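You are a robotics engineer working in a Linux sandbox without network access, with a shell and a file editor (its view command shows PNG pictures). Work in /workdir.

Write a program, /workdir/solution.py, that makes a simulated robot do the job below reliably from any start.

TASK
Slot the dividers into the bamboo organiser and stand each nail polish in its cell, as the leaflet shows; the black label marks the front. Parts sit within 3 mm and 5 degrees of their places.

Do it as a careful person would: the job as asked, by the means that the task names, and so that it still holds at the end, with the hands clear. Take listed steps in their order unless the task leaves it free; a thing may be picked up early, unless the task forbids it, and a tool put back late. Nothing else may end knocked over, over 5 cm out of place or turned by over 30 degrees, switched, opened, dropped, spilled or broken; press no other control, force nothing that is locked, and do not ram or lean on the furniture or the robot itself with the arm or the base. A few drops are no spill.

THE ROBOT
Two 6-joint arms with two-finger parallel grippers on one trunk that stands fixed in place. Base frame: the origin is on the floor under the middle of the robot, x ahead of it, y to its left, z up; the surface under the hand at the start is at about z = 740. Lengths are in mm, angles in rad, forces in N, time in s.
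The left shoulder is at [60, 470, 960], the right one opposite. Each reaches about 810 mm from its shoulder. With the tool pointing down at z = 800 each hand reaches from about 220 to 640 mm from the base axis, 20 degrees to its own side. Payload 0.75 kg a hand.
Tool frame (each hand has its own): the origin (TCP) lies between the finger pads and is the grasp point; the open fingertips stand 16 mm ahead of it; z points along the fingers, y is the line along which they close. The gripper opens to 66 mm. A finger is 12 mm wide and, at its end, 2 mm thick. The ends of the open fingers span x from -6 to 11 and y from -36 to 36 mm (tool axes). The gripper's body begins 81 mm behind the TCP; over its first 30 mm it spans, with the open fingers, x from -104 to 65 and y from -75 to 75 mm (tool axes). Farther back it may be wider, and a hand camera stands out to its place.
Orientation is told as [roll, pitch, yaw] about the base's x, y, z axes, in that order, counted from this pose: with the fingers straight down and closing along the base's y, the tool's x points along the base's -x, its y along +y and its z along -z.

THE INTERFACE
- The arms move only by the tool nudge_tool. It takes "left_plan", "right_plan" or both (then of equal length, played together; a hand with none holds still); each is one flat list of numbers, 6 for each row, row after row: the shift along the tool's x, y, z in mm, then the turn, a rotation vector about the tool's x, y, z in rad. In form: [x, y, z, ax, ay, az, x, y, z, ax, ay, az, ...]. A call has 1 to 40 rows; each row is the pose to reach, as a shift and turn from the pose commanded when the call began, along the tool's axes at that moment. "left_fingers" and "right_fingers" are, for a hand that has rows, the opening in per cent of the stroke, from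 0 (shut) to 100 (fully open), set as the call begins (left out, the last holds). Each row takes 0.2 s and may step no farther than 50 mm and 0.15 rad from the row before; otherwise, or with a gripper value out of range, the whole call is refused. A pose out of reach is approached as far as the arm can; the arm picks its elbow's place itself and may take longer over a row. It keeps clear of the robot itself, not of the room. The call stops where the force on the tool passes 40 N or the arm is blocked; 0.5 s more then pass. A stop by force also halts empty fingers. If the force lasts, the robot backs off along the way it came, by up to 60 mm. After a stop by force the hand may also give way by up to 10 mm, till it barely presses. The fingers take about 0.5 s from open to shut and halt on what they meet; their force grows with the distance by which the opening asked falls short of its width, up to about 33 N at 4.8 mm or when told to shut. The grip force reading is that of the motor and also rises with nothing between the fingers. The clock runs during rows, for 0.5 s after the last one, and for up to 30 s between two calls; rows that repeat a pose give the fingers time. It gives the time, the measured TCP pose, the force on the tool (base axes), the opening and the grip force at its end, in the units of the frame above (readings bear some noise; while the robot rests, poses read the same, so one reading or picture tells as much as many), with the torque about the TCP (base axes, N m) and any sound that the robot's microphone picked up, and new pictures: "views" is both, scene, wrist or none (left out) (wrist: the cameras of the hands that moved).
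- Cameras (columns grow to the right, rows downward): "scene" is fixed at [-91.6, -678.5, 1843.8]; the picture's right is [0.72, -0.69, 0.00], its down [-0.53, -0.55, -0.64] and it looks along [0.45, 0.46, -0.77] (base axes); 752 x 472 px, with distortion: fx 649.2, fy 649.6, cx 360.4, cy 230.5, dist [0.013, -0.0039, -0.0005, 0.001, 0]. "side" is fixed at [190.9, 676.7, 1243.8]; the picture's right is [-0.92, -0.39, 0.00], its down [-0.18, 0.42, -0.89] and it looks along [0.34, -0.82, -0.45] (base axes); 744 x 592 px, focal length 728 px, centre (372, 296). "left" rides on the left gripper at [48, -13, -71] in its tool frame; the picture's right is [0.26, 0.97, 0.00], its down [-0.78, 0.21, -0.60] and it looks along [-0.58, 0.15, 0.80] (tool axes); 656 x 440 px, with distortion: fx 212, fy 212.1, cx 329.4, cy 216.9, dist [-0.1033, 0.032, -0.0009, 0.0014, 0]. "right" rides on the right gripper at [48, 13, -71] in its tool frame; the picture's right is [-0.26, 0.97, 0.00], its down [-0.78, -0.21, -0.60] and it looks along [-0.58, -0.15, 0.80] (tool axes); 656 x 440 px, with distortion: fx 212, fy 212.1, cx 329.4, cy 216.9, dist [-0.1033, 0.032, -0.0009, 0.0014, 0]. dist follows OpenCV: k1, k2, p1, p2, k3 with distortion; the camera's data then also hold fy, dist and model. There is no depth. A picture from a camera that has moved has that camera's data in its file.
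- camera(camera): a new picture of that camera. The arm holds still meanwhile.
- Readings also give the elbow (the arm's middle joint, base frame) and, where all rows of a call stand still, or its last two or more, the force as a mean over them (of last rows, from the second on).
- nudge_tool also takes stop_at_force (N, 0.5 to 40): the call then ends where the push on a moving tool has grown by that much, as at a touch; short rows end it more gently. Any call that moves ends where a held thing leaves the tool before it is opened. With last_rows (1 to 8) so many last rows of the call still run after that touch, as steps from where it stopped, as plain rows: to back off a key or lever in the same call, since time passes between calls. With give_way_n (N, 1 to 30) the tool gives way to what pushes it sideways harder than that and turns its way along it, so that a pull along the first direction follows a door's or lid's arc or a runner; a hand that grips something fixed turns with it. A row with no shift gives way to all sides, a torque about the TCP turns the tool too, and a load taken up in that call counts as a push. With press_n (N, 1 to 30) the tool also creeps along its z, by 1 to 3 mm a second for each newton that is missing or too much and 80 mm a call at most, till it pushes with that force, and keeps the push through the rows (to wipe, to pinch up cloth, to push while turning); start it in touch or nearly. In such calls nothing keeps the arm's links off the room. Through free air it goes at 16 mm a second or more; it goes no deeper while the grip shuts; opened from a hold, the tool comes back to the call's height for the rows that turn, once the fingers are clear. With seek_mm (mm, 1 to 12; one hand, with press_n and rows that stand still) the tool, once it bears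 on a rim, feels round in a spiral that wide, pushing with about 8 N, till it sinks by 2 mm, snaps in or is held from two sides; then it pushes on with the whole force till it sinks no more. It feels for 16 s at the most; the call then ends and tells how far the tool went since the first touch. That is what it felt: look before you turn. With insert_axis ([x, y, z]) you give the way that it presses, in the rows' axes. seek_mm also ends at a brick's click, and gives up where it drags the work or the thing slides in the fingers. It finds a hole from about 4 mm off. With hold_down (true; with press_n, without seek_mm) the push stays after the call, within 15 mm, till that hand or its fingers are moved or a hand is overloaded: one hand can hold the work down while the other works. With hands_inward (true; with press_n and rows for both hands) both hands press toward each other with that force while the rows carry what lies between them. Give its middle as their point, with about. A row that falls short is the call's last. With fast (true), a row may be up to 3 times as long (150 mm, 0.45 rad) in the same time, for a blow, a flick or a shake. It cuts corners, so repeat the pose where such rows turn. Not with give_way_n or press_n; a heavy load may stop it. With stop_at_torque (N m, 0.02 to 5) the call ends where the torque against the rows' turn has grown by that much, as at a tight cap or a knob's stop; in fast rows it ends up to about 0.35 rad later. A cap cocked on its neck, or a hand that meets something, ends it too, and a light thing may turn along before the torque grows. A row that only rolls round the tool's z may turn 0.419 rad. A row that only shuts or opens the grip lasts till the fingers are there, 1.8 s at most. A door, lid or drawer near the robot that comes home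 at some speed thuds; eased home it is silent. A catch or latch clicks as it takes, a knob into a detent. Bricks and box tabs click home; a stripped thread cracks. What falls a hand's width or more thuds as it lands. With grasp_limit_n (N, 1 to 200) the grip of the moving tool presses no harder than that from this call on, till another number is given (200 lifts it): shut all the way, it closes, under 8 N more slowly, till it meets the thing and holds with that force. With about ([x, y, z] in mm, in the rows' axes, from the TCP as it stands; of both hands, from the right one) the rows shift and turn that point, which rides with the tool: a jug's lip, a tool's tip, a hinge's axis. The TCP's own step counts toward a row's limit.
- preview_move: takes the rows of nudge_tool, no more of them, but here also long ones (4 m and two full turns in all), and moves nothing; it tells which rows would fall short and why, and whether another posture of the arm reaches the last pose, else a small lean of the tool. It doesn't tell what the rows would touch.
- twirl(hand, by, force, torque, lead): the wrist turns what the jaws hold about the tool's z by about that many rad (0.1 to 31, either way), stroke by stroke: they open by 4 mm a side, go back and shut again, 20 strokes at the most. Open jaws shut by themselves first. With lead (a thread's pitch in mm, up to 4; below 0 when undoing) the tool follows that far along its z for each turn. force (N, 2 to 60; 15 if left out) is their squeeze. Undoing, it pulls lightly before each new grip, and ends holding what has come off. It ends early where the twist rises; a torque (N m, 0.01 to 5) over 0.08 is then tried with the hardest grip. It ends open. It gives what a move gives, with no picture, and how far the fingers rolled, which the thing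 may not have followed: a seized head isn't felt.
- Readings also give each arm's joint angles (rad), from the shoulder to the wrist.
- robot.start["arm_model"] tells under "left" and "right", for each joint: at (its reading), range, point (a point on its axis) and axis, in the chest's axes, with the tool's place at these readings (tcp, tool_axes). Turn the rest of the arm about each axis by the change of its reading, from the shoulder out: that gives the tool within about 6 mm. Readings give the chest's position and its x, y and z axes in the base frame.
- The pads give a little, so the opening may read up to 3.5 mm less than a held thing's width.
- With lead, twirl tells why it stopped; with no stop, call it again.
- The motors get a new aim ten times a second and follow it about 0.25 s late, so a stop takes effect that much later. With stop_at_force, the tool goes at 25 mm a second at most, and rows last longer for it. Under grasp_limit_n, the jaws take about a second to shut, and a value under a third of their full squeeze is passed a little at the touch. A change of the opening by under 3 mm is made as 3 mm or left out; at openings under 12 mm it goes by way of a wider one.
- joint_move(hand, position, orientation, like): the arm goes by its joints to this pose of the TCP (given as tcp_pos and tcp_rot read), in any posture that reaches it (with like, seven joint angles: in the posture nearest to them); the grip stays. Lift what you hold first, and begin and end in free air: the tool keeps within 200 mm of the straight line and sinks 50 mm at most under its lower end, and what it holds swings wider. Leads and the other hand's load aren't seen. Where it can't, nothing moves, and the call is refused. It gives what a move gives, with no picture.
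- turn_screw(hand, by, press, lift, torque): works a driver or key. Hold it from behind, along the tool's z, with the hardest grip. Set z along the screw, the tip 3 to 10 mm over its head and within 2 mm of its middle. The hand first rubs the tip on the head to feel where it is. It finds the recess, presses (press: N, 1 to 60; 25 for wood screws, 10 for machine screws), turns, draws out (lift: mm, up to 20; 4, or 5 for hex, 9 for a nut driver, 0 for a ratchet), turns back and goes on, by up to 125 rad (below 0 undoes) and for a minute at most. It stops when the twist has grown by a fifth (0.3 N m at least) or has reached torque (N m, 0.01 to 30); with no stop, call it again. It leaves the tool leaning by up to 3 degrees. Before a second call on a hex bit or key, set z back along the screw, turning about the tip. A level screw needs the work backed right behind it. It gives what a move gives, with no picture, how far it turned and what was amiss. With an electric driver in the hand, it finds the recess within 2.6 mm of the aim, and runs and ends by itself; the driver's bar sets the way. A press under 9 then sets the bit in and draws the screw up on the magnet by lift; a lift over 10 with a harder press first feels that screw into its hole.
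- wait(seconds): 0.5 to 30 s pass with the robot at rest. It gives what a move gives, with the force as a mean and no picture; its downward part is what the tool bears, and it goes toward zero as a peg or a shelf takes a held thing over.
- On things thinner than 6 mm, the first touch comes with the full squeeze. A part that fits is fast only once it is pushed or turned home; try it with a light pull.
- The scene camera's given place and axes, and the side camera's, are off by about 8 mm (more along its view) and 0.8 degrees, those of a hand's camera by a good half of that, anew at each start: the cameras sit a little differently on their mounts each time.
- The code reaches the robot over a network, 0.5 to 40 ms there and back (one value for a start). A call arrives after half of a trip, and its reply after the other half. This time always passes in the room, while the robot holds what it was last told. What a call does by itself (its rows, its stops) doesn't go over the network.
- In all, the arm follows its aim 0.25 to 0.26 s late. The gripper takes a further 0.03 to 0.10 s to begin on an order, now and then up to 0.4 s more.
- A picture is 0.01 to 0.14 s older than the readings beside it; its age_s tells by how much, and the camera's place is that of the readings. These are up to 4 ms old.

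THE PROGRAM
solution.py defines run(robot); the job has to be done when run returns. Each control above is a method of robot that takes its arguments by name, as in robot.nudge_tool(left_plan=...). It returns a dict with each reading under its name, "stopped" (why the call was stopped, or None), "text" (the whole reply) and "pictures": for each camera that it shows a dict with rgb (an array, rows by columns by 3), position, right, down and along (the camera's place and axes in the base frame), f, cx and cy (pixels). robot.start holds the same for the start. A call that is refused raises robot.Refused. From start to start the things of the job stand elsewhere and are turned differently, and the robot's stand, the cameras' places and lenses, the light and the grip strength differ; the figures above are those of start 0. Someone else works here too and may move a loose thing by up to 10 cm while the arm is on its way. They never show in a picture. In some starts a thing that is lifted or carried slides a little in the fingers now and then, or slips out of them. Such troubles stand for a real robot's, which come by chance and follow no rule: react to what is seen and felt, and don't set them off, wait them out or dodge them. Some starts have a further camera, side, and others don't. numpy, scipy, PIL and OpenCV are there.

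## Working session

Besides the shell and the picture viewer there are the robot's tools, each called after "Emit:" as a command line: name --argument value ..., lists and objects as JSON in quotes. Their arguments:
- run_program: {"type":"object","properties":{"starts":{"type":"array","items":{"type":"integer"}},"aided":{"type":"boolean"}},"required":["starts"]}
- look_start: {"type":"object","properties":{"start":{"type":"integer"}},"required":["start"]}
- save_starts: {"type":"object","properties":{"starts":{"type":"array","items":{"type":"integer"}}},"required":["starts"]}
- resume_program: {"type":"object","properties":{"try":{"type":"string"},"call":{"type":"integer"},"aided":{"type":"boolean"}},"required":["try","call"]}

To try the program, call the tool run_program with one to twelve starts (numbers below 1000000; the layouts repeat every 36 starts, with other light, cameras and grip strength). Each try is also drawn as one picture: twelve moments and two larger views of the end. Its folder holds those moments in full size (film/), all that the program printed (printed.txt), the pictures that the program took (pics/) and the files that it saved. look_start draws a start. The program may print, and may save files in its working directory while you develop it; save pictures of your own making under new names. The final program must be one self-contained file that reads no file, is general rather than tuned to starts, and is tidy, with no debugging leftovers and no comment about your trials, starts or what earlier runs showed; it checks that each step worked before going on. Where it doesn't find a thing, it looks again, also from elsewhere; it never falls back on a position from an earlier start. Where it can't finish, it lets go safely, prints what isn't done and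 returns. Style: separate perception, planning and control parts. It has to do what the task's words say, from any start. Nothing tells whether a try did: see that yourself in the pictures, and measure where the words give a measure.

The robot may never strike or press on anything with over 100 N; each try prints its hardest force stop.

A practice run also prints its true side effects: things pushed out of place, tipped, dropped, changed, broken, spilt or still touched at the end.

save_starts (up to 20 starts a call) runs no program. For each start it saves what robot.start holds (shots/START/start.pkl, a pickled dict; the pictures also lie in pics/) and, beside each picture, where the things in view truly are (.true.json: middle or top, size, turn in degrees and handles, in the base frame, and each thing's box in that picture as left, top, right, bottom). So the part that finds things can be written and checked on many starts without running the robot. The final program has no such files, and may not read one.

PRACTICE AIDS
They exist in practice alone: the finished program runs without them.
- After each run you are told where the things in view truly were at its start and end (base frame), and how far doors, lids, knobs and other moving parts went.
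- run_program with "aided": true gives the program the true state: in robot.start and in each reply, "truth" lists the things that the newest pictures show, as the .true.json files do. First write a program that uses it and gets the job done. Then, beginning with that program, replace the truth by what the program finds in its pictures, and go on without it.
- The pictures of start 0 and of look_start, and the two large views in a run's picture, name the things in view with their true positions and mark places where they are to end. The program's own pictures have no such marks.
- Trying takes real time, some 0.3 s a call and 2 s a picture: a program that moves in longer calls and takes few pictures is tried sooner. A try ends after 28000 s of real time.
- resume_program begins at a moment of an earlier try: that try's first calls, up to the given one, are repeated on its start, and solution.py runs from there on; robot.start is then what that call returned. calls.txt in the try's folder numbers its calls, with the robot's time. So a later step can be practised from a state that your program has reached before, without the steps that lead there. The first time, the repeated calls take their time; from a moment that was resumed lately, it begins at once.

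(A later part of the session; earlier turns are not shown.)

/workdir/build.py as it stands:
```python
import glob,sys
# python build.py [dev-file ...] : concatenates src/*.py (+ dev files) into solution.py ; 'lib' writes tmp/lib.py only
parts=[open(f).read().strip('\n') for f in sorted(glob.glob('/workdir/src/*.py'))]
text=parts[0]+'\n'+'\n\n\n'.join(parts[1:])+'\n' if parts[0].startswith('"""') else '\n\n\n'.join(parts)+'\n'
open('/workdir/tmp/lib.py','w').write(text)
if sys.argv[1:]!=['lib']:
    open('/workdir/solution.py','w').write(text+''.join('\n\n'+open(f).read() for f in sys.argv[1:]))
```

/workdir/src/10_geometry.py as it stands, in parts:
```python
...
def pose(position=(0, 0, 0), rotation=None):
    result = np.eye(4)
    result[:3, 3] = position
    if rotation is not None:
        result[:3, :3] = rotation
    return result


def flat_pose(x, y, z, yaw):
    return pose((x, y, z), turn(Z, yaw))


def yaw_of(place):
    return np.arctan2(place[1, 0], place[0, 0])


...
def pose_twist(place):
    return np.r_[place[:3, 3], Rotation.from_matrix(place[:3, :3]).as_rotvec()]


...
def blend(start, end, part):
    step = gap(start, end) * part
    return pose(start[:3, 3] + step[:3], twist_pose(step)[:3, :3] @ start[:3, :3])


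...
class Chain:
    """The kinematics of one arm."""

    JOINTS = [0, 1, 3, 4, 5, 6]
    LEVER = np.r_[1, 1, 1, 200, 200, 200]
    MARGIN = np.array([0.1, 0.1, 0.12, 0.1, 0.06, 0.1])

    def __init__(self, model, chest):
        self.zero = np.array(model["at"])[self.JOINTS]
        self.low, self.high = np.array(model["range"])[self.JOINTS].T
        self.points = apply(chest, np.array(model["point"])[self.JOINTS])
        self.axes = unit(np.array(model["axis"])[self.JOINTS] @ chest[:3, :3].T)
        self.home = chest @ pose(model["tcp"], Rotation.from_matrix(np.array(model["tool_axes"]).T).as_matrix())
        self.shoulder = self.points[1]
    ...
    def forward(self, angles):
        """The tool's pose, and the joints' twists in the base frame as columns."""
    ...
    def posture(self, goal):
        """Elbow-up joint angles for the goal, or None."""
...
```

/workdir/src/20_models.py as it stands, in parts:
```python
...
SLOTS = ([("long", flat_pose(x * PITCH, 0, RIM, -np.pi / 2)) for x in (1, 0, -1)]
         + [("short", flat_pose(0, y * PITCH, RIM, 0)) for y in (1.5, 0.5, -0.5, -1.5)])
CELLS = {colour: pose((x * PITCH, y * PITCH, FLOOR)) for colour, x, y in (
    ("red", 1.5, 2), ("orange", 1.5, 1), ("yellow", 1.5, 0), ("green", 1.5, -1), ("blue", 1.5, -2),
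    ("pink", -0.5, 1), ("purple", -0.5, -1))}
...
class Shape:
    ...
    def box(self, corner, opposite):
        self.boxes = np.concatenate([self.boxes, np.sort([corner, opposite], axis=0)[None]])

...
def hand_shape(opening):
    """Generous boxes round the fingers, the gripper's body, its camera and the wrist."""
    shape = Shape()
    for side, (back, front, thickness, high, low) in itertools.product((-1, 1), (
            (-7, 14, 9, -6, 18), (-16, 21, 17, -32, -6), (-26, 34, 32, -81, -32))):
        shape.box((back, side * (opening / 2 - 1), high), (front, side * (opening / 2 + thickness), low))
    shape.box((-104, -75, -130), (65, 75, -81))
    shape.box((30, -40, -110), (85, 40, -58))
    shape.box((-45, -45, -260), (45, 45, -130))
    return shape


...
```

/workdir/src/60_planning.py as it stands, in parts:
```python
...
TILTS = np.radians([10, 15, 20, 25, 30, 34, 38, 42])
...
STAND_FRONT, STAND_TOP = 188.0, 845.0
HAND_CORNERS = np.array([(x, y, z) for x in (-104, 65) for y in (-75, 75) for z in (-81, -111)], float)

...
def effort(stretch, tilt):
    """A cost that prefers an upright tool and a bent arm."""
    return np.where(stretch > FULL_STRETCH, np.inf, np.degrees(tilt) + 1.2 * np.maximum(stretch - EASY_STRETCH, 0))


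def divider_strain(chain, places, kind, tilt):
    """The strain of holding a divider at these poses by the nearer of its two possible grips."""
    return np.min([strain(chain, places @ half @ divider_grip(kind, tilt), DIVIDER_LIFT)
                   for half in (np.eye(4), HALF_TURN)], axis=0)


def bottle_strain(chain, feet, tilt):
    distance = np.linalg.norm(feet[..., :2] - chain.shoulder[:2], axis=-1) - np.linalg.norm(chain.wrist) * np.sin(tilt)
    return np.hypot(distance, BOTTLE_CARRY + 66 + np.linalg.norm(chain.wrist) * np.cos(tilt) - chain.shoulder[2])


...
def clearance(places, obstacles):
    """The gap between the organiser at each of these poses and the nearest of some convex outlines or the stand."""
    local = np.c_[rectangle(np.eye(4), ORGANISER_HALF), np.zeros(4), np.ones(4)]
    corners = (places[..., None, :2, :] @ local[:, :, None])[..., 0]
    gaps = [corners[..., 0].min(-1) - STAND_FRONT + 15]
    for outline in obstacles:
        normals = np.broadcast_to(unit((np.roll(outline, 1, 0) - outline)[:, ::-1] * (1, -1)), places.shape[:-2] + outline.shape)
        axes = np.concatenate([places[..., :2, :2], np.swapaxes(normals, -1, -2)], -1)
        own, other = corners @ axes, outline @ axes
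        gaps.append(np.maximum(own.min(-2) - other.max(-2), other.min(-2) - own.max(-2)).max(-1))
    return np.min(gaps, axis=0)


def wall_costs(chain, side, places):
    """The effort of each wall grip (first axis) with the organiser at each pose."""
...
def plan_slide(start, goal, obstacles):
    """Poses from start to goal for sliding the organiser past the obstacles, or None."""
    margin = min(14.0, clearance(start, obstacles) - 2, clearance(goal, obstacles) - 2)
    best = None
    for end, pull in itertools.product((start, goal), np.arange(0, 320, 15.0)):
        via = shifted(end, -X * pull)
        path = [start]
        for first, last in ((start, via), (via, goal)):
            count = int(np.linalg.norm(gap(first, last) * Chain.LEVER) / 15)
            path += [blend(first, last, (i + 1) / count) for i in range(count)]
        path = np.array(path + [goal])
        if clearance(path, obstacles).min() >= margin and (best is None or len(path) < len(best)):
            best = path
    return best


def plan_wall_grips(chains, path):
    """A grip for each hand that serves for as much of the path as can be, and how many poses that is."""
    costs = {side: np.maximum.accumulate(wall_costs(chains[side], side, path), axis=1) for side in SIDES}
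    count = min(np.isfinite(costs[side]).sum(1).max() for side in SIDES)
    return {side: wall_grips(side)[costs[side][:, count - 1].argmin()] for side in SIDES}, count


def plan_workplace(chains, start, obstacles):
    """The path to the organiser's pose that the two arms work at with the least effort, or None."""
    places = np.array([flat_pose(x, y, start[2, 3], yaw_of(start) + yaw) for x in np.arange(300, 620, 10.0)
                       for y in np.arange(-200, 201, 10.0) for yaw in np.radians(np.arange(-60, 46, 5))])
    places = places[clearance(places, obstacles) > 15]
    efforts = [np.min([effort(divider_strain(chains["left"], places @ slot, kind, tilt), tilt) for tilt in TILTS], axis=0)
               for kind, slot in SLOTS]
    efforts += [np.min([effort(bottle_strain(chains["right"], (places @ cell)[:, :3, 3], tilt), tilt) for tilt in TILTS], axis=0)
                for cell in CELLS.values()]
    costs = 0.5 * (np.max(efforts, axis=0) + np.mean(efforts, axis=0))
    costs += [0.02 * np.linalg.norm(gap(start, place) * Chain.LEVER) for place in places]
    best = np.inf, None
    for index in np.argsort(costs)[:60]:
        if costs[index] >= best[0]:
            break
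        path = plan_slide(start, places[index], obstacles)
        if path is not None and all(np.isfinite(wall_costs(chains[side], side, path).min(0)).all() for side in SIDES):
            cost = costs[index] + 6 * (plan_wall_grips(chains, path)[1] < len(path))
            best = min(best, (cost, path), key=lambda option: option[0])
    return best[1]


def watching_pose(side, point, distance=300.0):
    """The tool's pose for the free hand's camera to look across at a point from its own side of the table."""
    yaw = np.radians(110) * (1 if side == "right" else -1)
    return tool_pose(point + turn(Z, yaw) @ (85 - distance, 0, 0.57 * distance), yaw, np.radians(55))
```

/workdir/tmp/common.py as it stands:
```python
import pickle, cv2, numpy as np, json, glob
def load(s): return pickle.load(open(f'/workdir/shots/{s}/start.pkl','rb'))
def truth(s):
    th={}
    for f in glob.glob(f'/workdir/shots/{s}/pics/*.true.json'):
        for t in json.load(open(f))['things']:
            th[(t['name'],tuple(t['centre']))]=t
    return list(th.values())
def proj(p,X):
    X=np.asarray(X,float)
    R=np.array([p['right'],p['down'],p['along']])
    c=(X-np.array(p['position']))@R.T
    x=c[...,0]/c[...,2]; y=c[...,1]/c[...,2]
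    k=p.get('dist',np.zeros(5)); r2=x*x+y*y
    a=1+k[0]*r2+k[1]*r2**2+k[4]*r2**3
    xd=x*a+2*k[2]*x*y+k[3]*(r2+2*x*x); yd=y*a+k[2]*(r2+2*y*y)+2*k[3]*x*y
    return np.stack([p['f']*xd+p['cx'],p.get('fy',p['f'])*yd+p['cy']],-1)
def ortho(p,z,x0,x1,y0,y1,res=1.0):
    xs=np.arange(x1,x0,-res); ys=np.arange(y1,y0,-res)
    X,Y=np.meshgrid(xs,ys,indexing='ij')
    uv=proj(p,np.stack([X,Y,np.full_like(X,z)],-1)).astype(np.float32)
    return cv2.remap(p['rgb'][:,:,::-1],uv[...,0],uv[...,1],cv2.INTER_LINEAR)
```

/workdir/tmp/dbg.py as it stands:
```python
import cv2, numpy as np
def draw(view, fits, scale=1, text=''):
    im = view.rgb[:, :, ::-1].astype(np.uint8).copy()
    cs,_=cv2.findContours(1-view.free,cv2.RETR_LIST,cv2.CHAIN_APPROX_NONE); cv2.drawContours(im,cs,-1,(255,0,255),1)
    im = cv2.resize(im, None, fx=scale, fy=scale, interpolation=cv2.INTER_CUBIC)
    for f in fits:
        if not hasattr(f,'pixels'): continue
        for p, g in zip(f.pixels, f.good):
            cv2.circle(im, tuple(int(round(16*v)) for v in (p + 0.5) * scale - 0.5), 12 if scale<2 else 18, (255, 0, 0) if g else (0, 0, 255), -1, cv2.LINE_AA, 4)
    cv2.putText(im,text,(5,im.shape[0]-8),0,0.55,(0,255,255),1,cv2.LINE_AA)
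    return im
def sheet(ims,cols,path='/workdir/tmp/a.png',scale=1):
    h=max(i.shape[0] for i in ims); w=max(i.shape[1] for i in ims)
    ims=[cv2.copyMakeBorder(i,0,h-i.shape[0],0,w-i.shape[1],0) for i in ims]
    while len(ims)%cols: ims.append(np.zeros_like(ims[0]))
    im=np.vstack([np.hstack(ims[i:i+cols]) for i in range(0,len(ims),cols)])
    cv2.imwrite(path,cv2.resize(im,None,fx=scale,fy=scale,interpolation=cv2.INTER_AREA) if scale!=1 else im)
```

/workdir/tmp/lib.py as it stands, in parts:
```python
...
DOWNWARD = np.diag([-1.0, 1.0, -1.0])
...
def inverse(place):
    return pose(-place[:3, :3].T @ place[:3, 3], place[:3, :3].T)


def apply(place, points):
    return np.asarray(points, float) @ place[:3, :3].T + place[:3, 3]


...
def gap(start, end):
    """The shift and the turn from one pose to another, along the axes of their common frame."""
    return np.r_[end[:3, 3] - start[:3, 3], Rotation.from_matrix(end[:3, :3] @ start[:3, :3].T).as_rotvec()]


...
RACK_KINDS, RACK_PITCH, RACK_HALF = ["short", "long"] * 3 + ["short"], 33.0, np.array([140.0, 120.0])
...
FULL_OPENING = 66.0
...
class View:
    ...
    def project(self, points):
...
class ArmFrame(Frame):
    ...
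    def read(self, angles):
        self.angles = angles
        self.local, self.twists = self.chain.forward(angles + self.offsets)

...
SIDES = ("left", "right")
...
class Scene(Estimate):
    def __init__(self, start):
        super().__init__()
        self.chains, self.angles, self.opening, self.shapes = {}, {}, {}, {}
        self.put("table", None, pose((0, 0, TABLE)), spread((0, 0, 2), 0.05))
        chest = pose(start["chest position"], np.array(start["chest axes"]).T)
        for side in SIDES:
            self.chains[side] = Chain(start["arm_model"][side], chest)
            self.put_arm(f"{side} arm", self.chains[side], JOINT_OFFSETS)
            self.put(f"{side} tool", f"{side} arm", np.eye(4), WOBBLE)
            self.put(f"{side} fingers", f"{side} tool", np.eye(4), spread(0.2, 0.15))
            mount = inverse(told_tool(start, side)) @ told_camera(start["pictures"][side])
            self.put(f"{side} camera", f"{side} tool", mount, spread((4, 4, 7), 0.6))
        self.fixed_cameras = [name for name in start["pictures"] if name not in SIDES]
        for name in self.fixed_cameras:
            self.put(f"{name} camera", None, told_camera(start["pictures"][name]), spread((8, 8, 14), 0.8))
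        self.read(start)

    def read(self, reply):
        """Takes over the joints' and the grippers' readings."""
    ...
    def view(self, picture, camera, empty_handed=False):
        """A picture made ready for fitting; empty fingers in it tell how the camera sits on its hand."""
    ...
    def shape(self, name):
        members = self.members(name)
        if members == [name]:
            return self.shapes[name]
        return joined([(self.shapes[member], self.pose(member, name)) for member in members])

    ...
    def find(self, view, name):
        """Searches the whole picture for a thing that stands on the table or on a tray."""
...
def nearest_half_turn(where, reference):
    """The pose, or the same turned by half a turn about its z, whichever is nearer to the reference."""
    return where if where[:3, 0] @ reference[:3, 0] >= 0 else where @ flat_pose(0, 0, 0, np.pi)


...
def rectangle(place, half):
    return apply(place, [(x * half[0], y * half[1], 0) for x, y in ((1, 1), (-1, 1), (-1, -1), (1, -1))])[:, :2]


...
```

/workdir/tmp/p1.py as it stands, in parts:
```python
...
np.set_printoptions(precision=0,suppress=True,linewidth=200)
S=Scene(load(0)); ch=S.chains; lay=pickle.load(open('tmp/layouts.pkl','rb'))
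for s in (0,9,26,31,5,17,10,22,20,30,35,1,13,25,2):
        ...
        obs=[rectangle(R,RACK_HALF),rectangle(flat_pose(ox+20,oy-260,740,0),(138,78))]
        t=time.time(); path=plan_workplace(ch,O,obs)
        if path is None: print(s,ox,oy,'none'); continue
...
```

View /workdir/tmp/a.png

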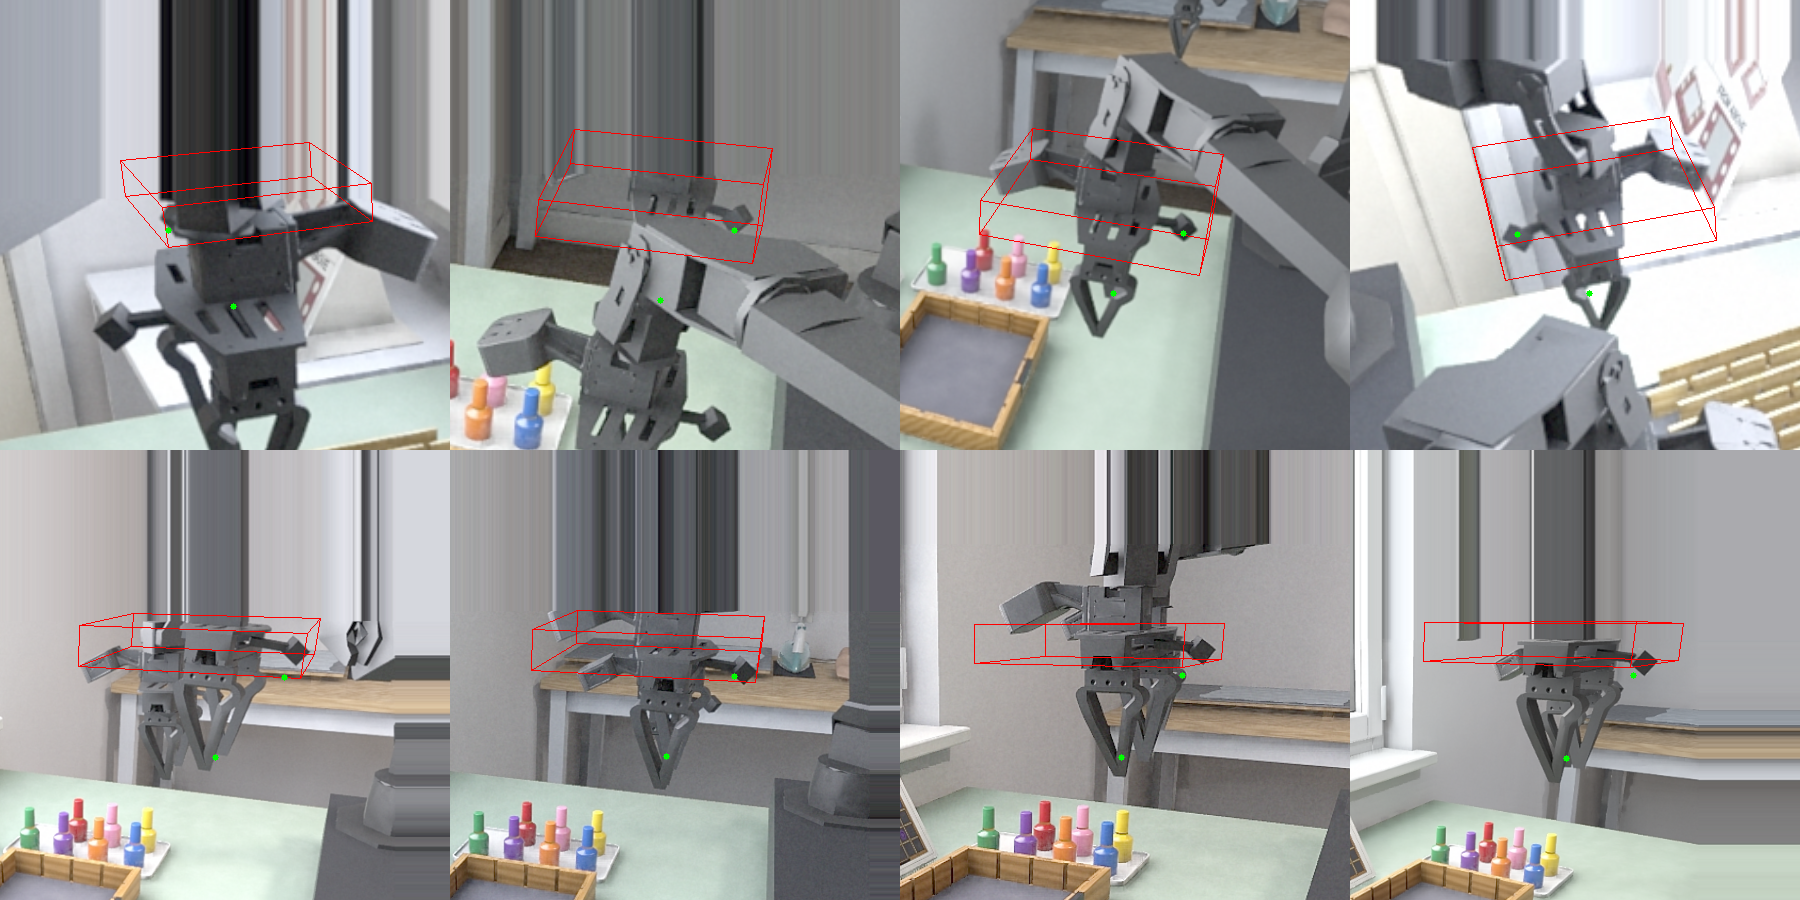

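```bash
cd /workdir; python - <<'E'
s=open('src/60_planning.py').read()
s=s.replace("HAND_CORNERS = np.array([(x, y, z) for x in (-104, 65) for y in (-75, 75) for z in (-81, -111)], float)",
"HAND_CORNERS = np.array([(x, side * y, z) for x, y, z in ((67, 28, -71), (40, 75, -81), (-40, 75, -81), (-115, 25, -95))\n                         for side in (-1, 1)], float)\nMOST_EFFORT = 48.0")
a=s.index('def plan_workplace'); b=s.index('def watching_pose')
s=s[:a]+'''def stage_efforts(chains, places, stage):
    """The least effort of putting in each part of a stage (first axis) with the organiser at each pose."""
    if stage == "bottles":
        strains = [[bottle_strain(chains["right"], (places @ cell)[..., :3, 3], tilt) for tilt in TILTS] for cell in CELLS.values()]
    else:
        strains = [[divider_strain(chains["left"], places @ slot, kind, tilt) for tilt in TILTS] for kind, slot in SLOTS if kind == stage]
    return np.array([np.min([effort(s, tilt) for s, tilt in zip(by_tilt, TILTS)], axis=0) for by_tilt in strains])


def plan_workplace(chains, start, obstacles, stages):
    """The path to a pose of the organiser that suits the first stage and as many after it as can be, or None."""
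    places = np.array([flat_pose(x, y, start[2, 3], yaw_of(start) + yaw) for x in np.arange(300, 620, 10.0)
                       for y in np.arange(-200, 201, 10.0) for yaw in np.radians(np.arange(-60, 61, 5))])
    places = places[clearance(places, obstacles) > 15]
    travel = np.linalg.norm(places[:, :2, 3] - start[:2, 3], axis=1) / 50 + 10 * np.arccos(np.minimum(places[:, :3, 0] @ start[:3, 0], 1))
    by_stage = [stage_efforts(chains, places, stage) for stage in stages]
    for count in range(len(stages), 0, -1):
        efforts = np.concatenate(by_stage[:count])
        costs = np.where(efforts.max(0) < MOST_EFFORT - 6, (efforts.max(0) + efforts.mean(0)) / 2 + travel, np.inf)
        best = np.inf, None
        for index in np.argsort(costs)[:150]:
            if costs[index] >= best[0]:
                break
            path = plan_slide(start, places[index], obstacles)
            if path is not None and all(np.isfinite(wall_costs(chains[side], side, path).min(0)).all() for side in SIDES):
                cost = costs[index] + 6 * (plan_wall_grips(chains, path)[1] < len(path))
                best = min(best, (cost, path), key=lambda option: option[0])
        if best[1] is not None:
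            return best[1]
    return None


'''+s[b:]
open('src/60_planning.py','w').write(s)
s=open('src/10_geometry.py').read()
s=s.replace("[0.1, 0.1, 0.12, 0.1, 0.06, 0.1]","[0.1, 0.1, 0.3, 0.1, 0.06, 0.1]")
open('src/10_geometry.py','w').write(s)
s=open('src/20_models.py').read()
s=s.replace('''    shape.box((-104, -75, -130), (65, 75, -81))
    shape.box((30, -40, -110), (85, 40, -58))
    shape.box((-45, -45, -260), (45, 45, -130))''','''    shape.box((-42, -77, -125), (42, 77, -78))
    shape.box((30, -28, -105), (70, 28, -66))
    shape.box((-122, -28, -160), (-30, 28, -92))
    shape.box((-45, -45, -260), (45, 45, -120))''')
open('src/20_models.py','w').write(s)
s=open('tmp/p1.py').read()
a=s.index("        t=time.time(); path")
s=s[:a]+'''        W=O; st=['long','short','bottles']; t=time.time(); line=''
        for i in range(4):
            if i==3: path=plan_slide(W,O,obs)
            elif stage_efforts(ch,W,st[i]).max()>MOST_EFFORT: path=plan_workplace(ch,W,obs,st[i:])
            else: line+=' '+str(stage_efforts(ch,W,st[i])); continue
            if path is None: line+=' NONE'; break
            W=path[-1]; g,c=plan_wall_grips(ch,path)
            line+=' -> %s %.0f %d/%d %s'%(W[:2,3],np.degrees(yaw_of(W)),c,len(path),[int(np.degrees(np.arccos(-v[2,2]))) for v in g.values()])
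            if i<3: line+=' '+str(stage_efforts(ch,W,st[i]))
        print(s,int(ox),int(oy),'%.1fs'%(time.time()-t),line)
'''
open('tmp/p1.py','w').write(s)
E
python build.py lib; python tmp/p1.py
```

```text
0 540 -140 1.9s  -> [ 310. -110.] 0 17/17 [42, 10] [30. 20. 15.] -> [360. -90.] -30 9/9 [10, 10] [10. 10. 22. 37.] [15. 10. 10. 10. 10. 10. 10.] -> [ 540. -140.] 0 16/16 [25, 10]
9 540 -140 1.5s  -> [320. -90.] 0 17/17 [42, 10] [25. 15. 10.] -> [360. -90.] -35 10/10 [10, 10] [10. 10. 20. 30.] [10. 10. 10. 10. 10. 10. 10.] -> [ 540. -140.] 0 16/16 [25, 10]
26 540 -140 1.2s  -> [ 320. -130.] 5 16/16 [42, 10] [34. 29. 23.] NONE
31 540 -140 0.8s  -> [340. -70.] -20 16/16 [25, 10] [41. 18. 10.] [10. 10. 17. 38.] [15. 10. 10. 10. 10. 10. 10.] -> [ 540. -140.] 0 16/16 [25, 10]
5 540 -90 0.8s  -> [340. -30.] -15 16/16 [10, 10] [20. 10. 10.] [10. 10. 10. 24.] [25. 12. 10. 10. 10. 10. 10.] -> [540. -90.] 0 16/16 [10, 10]
17 540 -90 0.7s  -> [340. -50.] -20 16/16 [10, 10] [30. 10. 10.] [10. 10. 10. 27.] [20. 10. 10. 10. 10. 10. 10.] -> [540. -90.] 0 16/16 [10, 10]
10 540 -40 0.8s  -> [300. -10.] 0 18/18 [10, 10] [10. 10. 10.] [10. 10. 10. 23.] [25. 15. 10. 10. 10. 10. 10.] -> [540. -40.] 0 18/18 [10, 10]
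22 540 -40 0.7s  -> [300. -10.] 0 18/18 [10, 10] [10. 10. 10.] [10. 10. 10. 23.] [25. 15. 10. 10. 10. 10. 10.] -> [540. -40.] 0 18/18 [10, 10]
20 540 10 0.7s  -> [300. -10.] 0 18/18 [10, 10] [10. 10. 10.] [10. 10. 10. 23.] [25. 15. 10. 10. 10. 10. 10.] -> [540.  10.] 0 18/18 [10, 10]
30 540 60 0.8s  -> [300.  40.] 0 18/18 [10, 14] [10. 10. 10.] [10. 10. 10. 10.] [38. 25. 15. 10. 10. 15. 10.] -> [540.  60.] 0 18/18 [10, 14]
35 540 60 0.7s  -> [300.  40.] 0 18/18 [10, 14] [10. 10. 10.] [10. 10. 10. 10.] [38. 25. 15. 10. 10. 15. 10.] -> [540.  60.] 0 18/18 [10, 14]
1 590 -90 1.0s  -> [310. -10.] 0 22/22 [38, 10] [10. 10. 10.] [10. 10. 10. 25.] [28. 15. 10. 10. 10. 10. 10.] -> [590. -90.] 0 22/22 [38, 10]
13 590 -40 0.8s  -> [300. -10.] 0 21/21 [19, 10] [10. 10. 10.] [10. 10. 10. 23.] [25. 15. 10. 10. 10. 10. 10.] -> [590. -40.] 0 21/21 [19, 10]
25 590 10 0.8s  -> [300. -10.] 0 21/21 [10, 14] [10. 10. 10.] [10. 10. 10. 23.] [25. 15. 10. 10. 10. 10. 10.] -> [590.  10.] 0 21/21 [10, 14]
2 590 60 0.9s  -> [300. -10.] 0 22/22 [10, 19] [10. 10. 10.] [10. 10. 10. 23.] [25. 15. 10. 10. 10. 10. 10.] -> [590.  60.] 0 22/22 [10, 19]
```

```bash
cd /workdir; cat > tmp/p2.py <<'E'
import sys,time,pickle; sys.path.insert(0,'tmp')
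from lib import *
from common import load
np.set_printoptions(precision=0,suppress=True,linewidth=200)
S=Scene(load(0)); ch=S.chains; lay=pickle.load(open('tmp/layouts.pkl','rb'))
(ox,oy),c,ry=lay[26]; R=flat_pose(*c,740,ry)
obs=[rectangle(R,RACK_HALF),rectangle(flat_pose(ox+20,oy-260,740,0),(138,78))]
for yaw in range(-90,1,10):
    places=np.array([flat_pose(x,y,740,np.radians(yaw)) for x in np.arange(290,620,4.) for y in np.arange(-220,0,4.)])
    places=places[clearance(places,obs)>15]
    out=[]
    for st in (['long'],['short'],['long','short']):
        e=np.concatenate([stage_efforts(ch,places,s) for s in st]).max(0); i=e.argmin(); out.append((places[i][:2,3].tolist(),e[i].round()))
    print(yaw,out)
# plate edge and table edge from a side picture
from dbg import *
ims=[]
for s in (26,2,1,7):
    st=load(s); S=Scene(st); v=S.view(st['pictures']['scene'],'scene'); S.find(v,'organiser'); O=flat_pose(*lay[s][0],740,0); C=S.pose('organiser',v.camera)@inverse(O)
    im=cv2.resize((255*(v.rgb/255)**0.6)[:,:,::-1].astype(np.uint8),None,fx=1.2,fy=1.2)
    for x,z,col in ((175,833,(0,0,255)),(175,813,(0,255,255)),(175,740,(255,0,0))):
        for p in v.project(apply(C,[(x,y,z) for y in range(-600,601,25)])): cv2.circle(im,tuple((p*1.2).astype(int)),1,col,-1)
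    ims.append(im)
sheet(ims,2)
E
python tmp/p2.py
```

```text
-90 [([326.0, -192.0], np.float64(inf)), ([326.0, -96.0], np.float64(25.0)), ([326.0, -192.0], np.float64(inf))]
-80 [([346.0, -204.0], np.float64(inf)), ([346.0, -124.0], np.float64(30.0)), ([346.0, -204.0], np.float64(inf))]
-70 [([358.0, -208.0], np.float64(inf)), ([362.0, -136.0], np.float64(30.0)), ([358.0, -208.0], np.float64(inf))]
-60 [([366.0, -208.0], np.float64(inf)), ([370.0, -152.0], np.float64(34.0)), ([366.0, -208.0], np.float64(inf))]
-50 [([366.0, -200.0], np.float64(inf)), ([370.0, -152.0], np.float64(46.0)), ([366.0, -200.0], np.float64(inf))]
-40 [([362.0, -196.0], np.float64(inf)), ([366.0, -128.0], np.float64(42.0)), ([362.0, -196.0], np.float64(inf))]
-30 [([354.0, -184.0], np.float64(inf)), ([354.0, -112.0], np.float64(50.0)), ([354.0, -184.0], np.float64(inf))]
-20 [([342.0, -168.0], np.float64(inf)), ([342.0, -168.0], np.float64(inf)), ([342.0, -168.0], np.float64(inf))]
-10 [([322.0, -108.0], np.float64(38.0)), ([322.0, -160.0], np.float64(inf)), ([322.0, -160.0], np.float64(inf))]
0 [([302.0, -124.0], np.float64(33.0)), ([302.0, -168.0], np.float64(inf)), ([302.0, -168.0], np.float64(inf))]
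```

View /workdir/tmp/a.png

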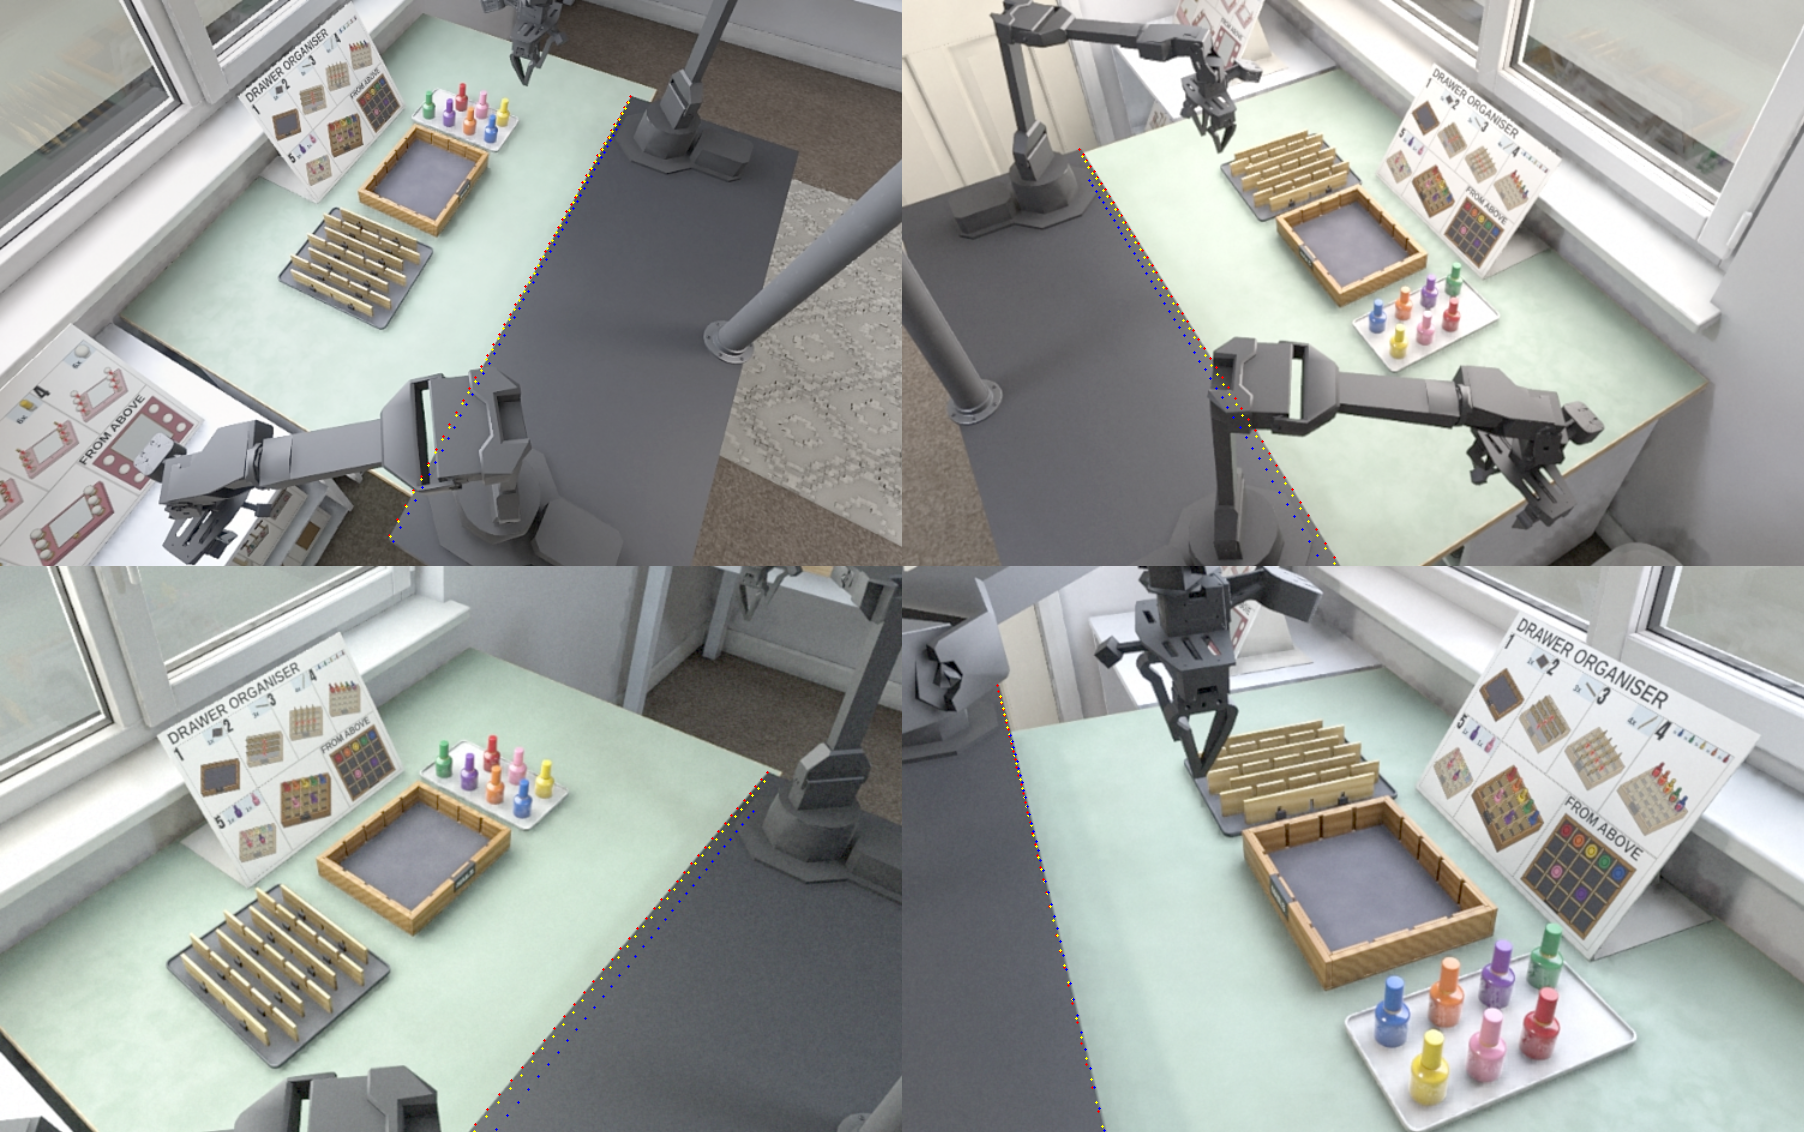

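```bash
cd /workdir; python - <<'E'
s=open('src/60_planning.py').read()
s=s.replace("gaps = [corners[..., 0].min(-1) - STAND_FRONT + 15]","gaps = [corners[..., 0].min(-1) - STAND_FRONT + 22]")
s=s.replace("""    places = np.array([flat_pose(x, y, start[2, 3], yaw_of(start) + yaw) for x in np.arange(300, 620, 10.0)
                       for y in np.arange(-200, 201, 10.0) for yaw in np.radians(np.arange(-60, 61, 5))])""",
"""    places = np.array([nearest_half_turn(flat_pose(x, y, start[2, 3], yaw), start) for x in np.arange(304, 500, 8.0)
                       for y in np.arange(-200, 121, 8.0) for yaw in np.radians(np.arange(-70, 31, 5))])""")
s=s.replace("margin = min(14.0,","margin = min(12.0,")
s=s.replace("np.arange(0, 320, 15.0)):","np.arange(-30, 320, 15.0)):")
open('src/60_planning.py','w').write(s)
E
python build.py lib; python tmp/p1.py | head -7
cat > src/70_control.py <<'E'
# --------------------------------------------------------------------------------------------------
# Control, part 1: moving the soft arms. A joint rests short of its aim by a lag that depends on the
# way it last moved; the lags are learnt on the go and put into the rows.
# --------------------------------------------------------------------------------------------------

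class Trouble(Exception):
    """A step that did not work."""


class Arm:
    SAG = np.array([0, 8, 3, 0, 0, 0]) / 1000
    FRICTION = np.array([2, 16, 6, 2, 3, 2.5]) / 1000
    LEAST_STEP = 0.0012

    def __init__(self, side, scene):
        self.side, self.scene, self.chain = side, scene, scene.chains[side]
        self.lag = {1: self.SAG - self.FRICTION, -1: self.SAG + self.FRICTION}
        self.way = np.zeros(6)
        self.in_step = False
        self.aim = self.angles - self.SAG

    @property
    def angles(self):
        return self.scene.angles[self.side]

    @property
    def tool(self):
        return self.scene.pose(f"{self.side} tool")

    def solve(self, goal, near=None):
        """The joint readings at which the tool truly is at the goal, or None."""
        offsets = self.scene.frames[f"{self.side} arm"].offsets
        end = goal @ inverse(self.scene.frames[f"{self.side} tool"].local)
        angles = self.chain.solve(end, (self.angles if near is None else near) + offsets)
        return None if angles is None else angles - offsets

    def course(self, goals):
        """Joint readings for a series of tool poses; those out of reach on the way are bridged."""
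        known, course = [-1], [self.angles]
        for index, goal in enumerate(goals):
            angles = self.solve(goal, course[-1])
            if angles is not None:
                known.append(index)
                course.append(angles)
        if known[-1] != len(goals) - 1:
            raise Trouble(f"the {self.side} hand cannot reach {np.round(goals[-1][:3, 3])}")
        return np.array([np.interp(range(len(goals)), known, joint) for joint in np.transpose(course)]).T

    def lag_for(self, way):
        return np.where(way > 0, self.lag[1], np.where(way < 0, self.lag[-1], (self.lag[1] + self.lag[-1]) / 2))

    def aims(self, course):
        """The aims that make the joints follow a course. A joint with no way to go is left slack."""
        held, self.way, aims = self.angles.copy(), np.zeros(6), []
        self.began = held.copy()
        for angles in course:
            moves = np.abs(angles - held) > self.LEAST_STEP
            self.way = np.where(moves, np.sign(angles - held), self.way)
            held = np.where(moves | ((angles - held) * self.way > 0), angles, held)
            aims.append(held - self.lag_for(self.way))
        return aims

    def rows(self, aims):
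        """The rows of one call, which count from the pose aimed at so far."""
        start = inverse(self.chain.forward(self.aim)[0])
        self.aim = aims[-1]
        return [float(value) for aim in aims for value in pose_twist(start @ self.chain.forward(aim)[0])]

    def step_size(self, first, second):
        """How many rows a change of aim needs at the least."""
        step = gap(self.chain.forward(first)[0], self.chain.forward(second)[0])
        return max(np.linalg.norm(step[:3]) / 45, np.linalg.norm(step[3:]) / 0.13, np.abs(second - first).max() / 0.2)

    def learn_lags(self):
        lags = self.angles - self.aim
        stuck = (self.angles - self.began) * self.way < 0.002
        for joint in np.flatnonzero(self.way):
            way = int(self.way[joint])
            surprise = lags[joint] - self.lag[way][joint]
            if not stuck[joint]:
                self.lag[way][joint] += 0.7 * surprise
                self.lag[-way][joint] += 0.2 * surprise
            elif surprise * way < 0:
                self.lag[way][joint] += surprise
        middle = (self.lag[1] + self.lag[-1]) / 2
        friction = np.clip(middle - self.lag[1], 0.0005, 2.5 * self.FRICTION)
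        self.lag = {1: middle - friction, -1: middle + friction}


class Body:
    """Both arms, their grippers and the cameras."""

    def __init__(self, robot, scene):
        self.robot, self.scene = robot, scene
        self.arms = {side: Arm(side, scene) for side in SIDES}
        self.holding = {side: False for side in SIDES}
        self.reply = robot.start

    def _take(self, reply):
        self.reply = reply
        self.scene.read(reply)

    def tool(self, side):
        return self.arms[side].tool

    def jump(self, side, goal=None):
        """Goes by the joints to a pose, or to where the hand is. This tells exactly what the arm aims at."""
        arm = self.arms[side]
        aim = arm.angles - arm.lag_for(np.zeros(6)) if goal is None else arm.chain.posture(goal)
        place = arm.chain.forward(aim)[0]
        self._take(self.robot.joint_move(
            hand=side, position=place[:3, 3].tolist(), like=np.insert(aim, 2, 0).tolist(),
            orientation=Rotation.from_matrix(place[:3, :3] @ DOWNWARD).as_euler("xyz").tolist()))
        arm.aim, arm.in_step = aim, not self.reply["stopped"]

    def play(self, aims, openings=None, **options):
        """Plays aims for one or both arms, and tells whether they ran to their end."""
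        rows = {side: [] for side in aims}
        last = {side: self.arms[side].aim for side in aims}
        for row in zip(*aims.values()):
            count = int(max(self.arms[side].step_size(last[side], aim) for side, aim in zip(aims, row))) + 1
            for side, aim in zip(aims, row):
                rows[side] += [last[side] + (aim - last[side]) * (i + 1) / count for i in range(count)]
                last[side] = aim
        options.update({f"{side}_fingers": 100 * opening / FULL_OPENING for side, opening in (openings or {}).items()})
        for first in range(0, len(next(iter(rows.values()))), 40):
            plans = {f"{side}_plan": self.arms[side].rows(rows[side][first:first + 40]) for side in aims}
            self._take(self.robot.nudge_tool(**plans, **options))
            if self.reply["stopped"] or "out of reach" in self.reply["text"]:
                for side in aims:
                    arm = self.arms[side]
                    arm.aim, arm.in_step = arm.angles - arm.lag_for(np.zeros(6)), False
                return False
        return True

    def follow(self, goals, free=True, openings=None, rest=1, **options):
        """Takes the tools through series of poses, one a row. Lags are learnt where nothing is touched."""
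        aims = {side: self.arms[side].aims(self.arms[side].course(poses)) for side, poses in goals.items()}
        done = self.play({side: rows + rows[-1:] * rest for side, rows in aims.items()}, openings, **options)
        for side in goals if done and free else ():
            self.arms[side].learn_lags()
        return done

    def move(self, goals, step=30.0, **options):
        """Moves the tools in straight lines, through a list of poses or to one, at up to step mm a row."""
        corners = {side: [self.tool(side)] + (goal if isinstance(goal, list) else [goal]) for side, goal in goals.items()}
        poses = {side: [] for side in goals}
        for side, points in corners.items():
            for start, end in zip(points, points[1:]):
                count = int(1.5 * np.linalg.norm(gap(start, end) * Chain.LEVER) / step) + 2
                poses[side] += [blend(start, end, (1 - np.cos(np.pi * (i + 1) / count)) / 2) for i in range(count)]
        longest = max(map(len, poses.values()))
        return self.follow({side: rows + rows[-1:] * (longest - len(rows)) for side, rows in poses.items()}, **options)

    def settle(self, goals, tolerance=1.5, tries=3, **options):
        """Moves through free air, then corrects until the tools are within tolerance mm of the goals."""
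        if not self.move(goals, **options):
            return False
        for _ in range(tries):
            ends = {side: goal[-1] if isinstance(goal, list) else goal for side, goal in goals.items()}
            off = {side: end for side, end in ends.items()
                   if np.linalg.norm(gap(self.tool(side), end) * (1, 1, 0.5, 100, 100, 100)) > tolerance}
            if not off or not self.move(off):
                return not off
        return True

    def fingers(self, openings, **options):
        """Opens or shuts grippers with the arms left slack where they are."""
        aims = {side: self.arms[side].aims([self.arms[side].angles] * 4) for side in openings}
        self.play(aims, openings, **options)

    def look(self, camera):
        self._take(self.robot.camera(camera=camera))
        return self.scene.view(self.reply["pictures"][camera], camera, camera in SIDES and not self.holding[camera])
E
python - <<'E'
import pickle
st,L=pickle.load(open('/workdir/runs/004_start0/log.pkl','rb'))
print(L[3][3]['text'])
E
head -20 runs/004_start0/calls.txt | cut -c1-200; grep -n "camera" runs/003_start3/solution.py runs/00*/solution.py | head
```

```text
0 540 -140 2.0s  -> [ 304. -104.] 0 17/17 [29, 10] [25. 20. 12.] -> [360. -96.] -40 12/12 [10, 10] [10. 15. 20. 30.] [10. 10. 10. 10. 10. 10. 10.] -> [ 540. -140.] 0 17/17 [25, 10]
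9 540 -140 0.7s  -> [336. -72.] -20 17/17 [25, 10] [39. 18. 10.] [10. 10. 17. 38.] [15. 10. 10. 10. 10. 10. 10.] -> [ 540. -140.] 0 17/17 [25, 10]
26 540 -140 1.5s  -> [ 304. -128.] 0 17/17 [29, 10] [34. 25. 25.] -> [ 376. -152.] -60 17/17 [29, 10] [32. 30. 34. 34.] [10. 10. 10. 10. 10. 10. 10.] -> [ 540. -140.] 0 30/30 [42, 10]
31 540 -140 0.7s  -> [336. -72.] -20 17/17 [25, 10] [39. 18. 10.] [10. 10. 17. 38.] [15. 10. 10. 10. 10. 10. 10.] -> [ 540. -140.] 0 17/17 [25, 10]
5 540 -90 0.7s  -> [328. -24.] -15 17/17 [10, 10] [14. 10. 10.] [10. 10. 10. 18.] [25. 10. 10. 10. 10. 10. 10.] -> [540. -90.] 0 17/17 [10, 10]
17 540 -90 0.6s  -> [328. -48.] -15 16/16 [10, 10] [22. 10. 10.] [10. 10. 10. 30.] [20. 10. 10. 10. 10. 10. 10.] -> [540. -90.] 0 16/16 [10, 10]
10 540 -40 0.7s  -> [304.  -8.] 0 17/17 [10, 10] [10. 10. 10.] [10. 10. 10. 22.] [26. 15. 10. 10. 10. 10. 10.] -> [540. -40.] 0 17/17 [10, 10]
time: 11.9
left_tcp_pos: [328.5, 399.0, 977.1]
left_tcp_rot: [-0.015, 0.016, 0.002]
left_ft_force: [5.4, -2.7, 1.3]
left_mean force: [6.59, -2.26, 0.11]
left_wrist_torque: [0.07, 0.18, 0.01]
left_gripper_width: 66.0
left_grasp_force: 0.1
left_joint angles: [0.246, -0.216, 0.0, 2.089, 0.019, 1.281, 0.241]
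left_elbow: [54.0, 472.0, 1266.0]
right_tcp_pos: [434.5, -262.9, 890.2]
right_tcp_rot: [-0.129, -0.429, 0.864]
right_ft_force: [10.1, 5.3, -2.6]
right_mean force: [10.38, 5.99, -2.47]
right_wrist_torque: [-0.1, 0.35, -0.03]
right_gripper_width: 0.0
right_grasp_force: 26.3
right_joint angles: [0.49, 0.14, 0.0, 2.068, 0.063, 0.489, -0.394]
right_elbow: [148.9, -422.9, 1249.1]
right joints allow a turn about the tool's z of: [3.491, -2.618]
chest position: [0.1, -0.2, 959.9]
chest axes: [[1.0, 0.0, 0.0], [0.0, 1.0, 0.0], [0.0, 0.0, 1.0]]
1 3.2 s nudge_tool
2 5.5 s nudge_tool
3 9.3 s nudge_tool
4 11.9 s nudge_tool
5 14.1 s nudge_tool
6 15.8 s nudge_tool
7 17.0 s nudge_tool
8 19.3 s nudge_tool
9 22.9 s nudge_tool
10 25.6 s nudge_tool
11 28.0 s nudge_tool
12 30.2 s nudge_tool
13 32.9 s nudge_tool
14 34.3 s nudge_tool
15 35.0 s nudge_tool
16 37.0 s nudge_tool
17 38.3 s nudge_tool
18 39.1 s nudge_tool
19 41.8 s nudge_tool
20 46.0 s nudge_tool
```

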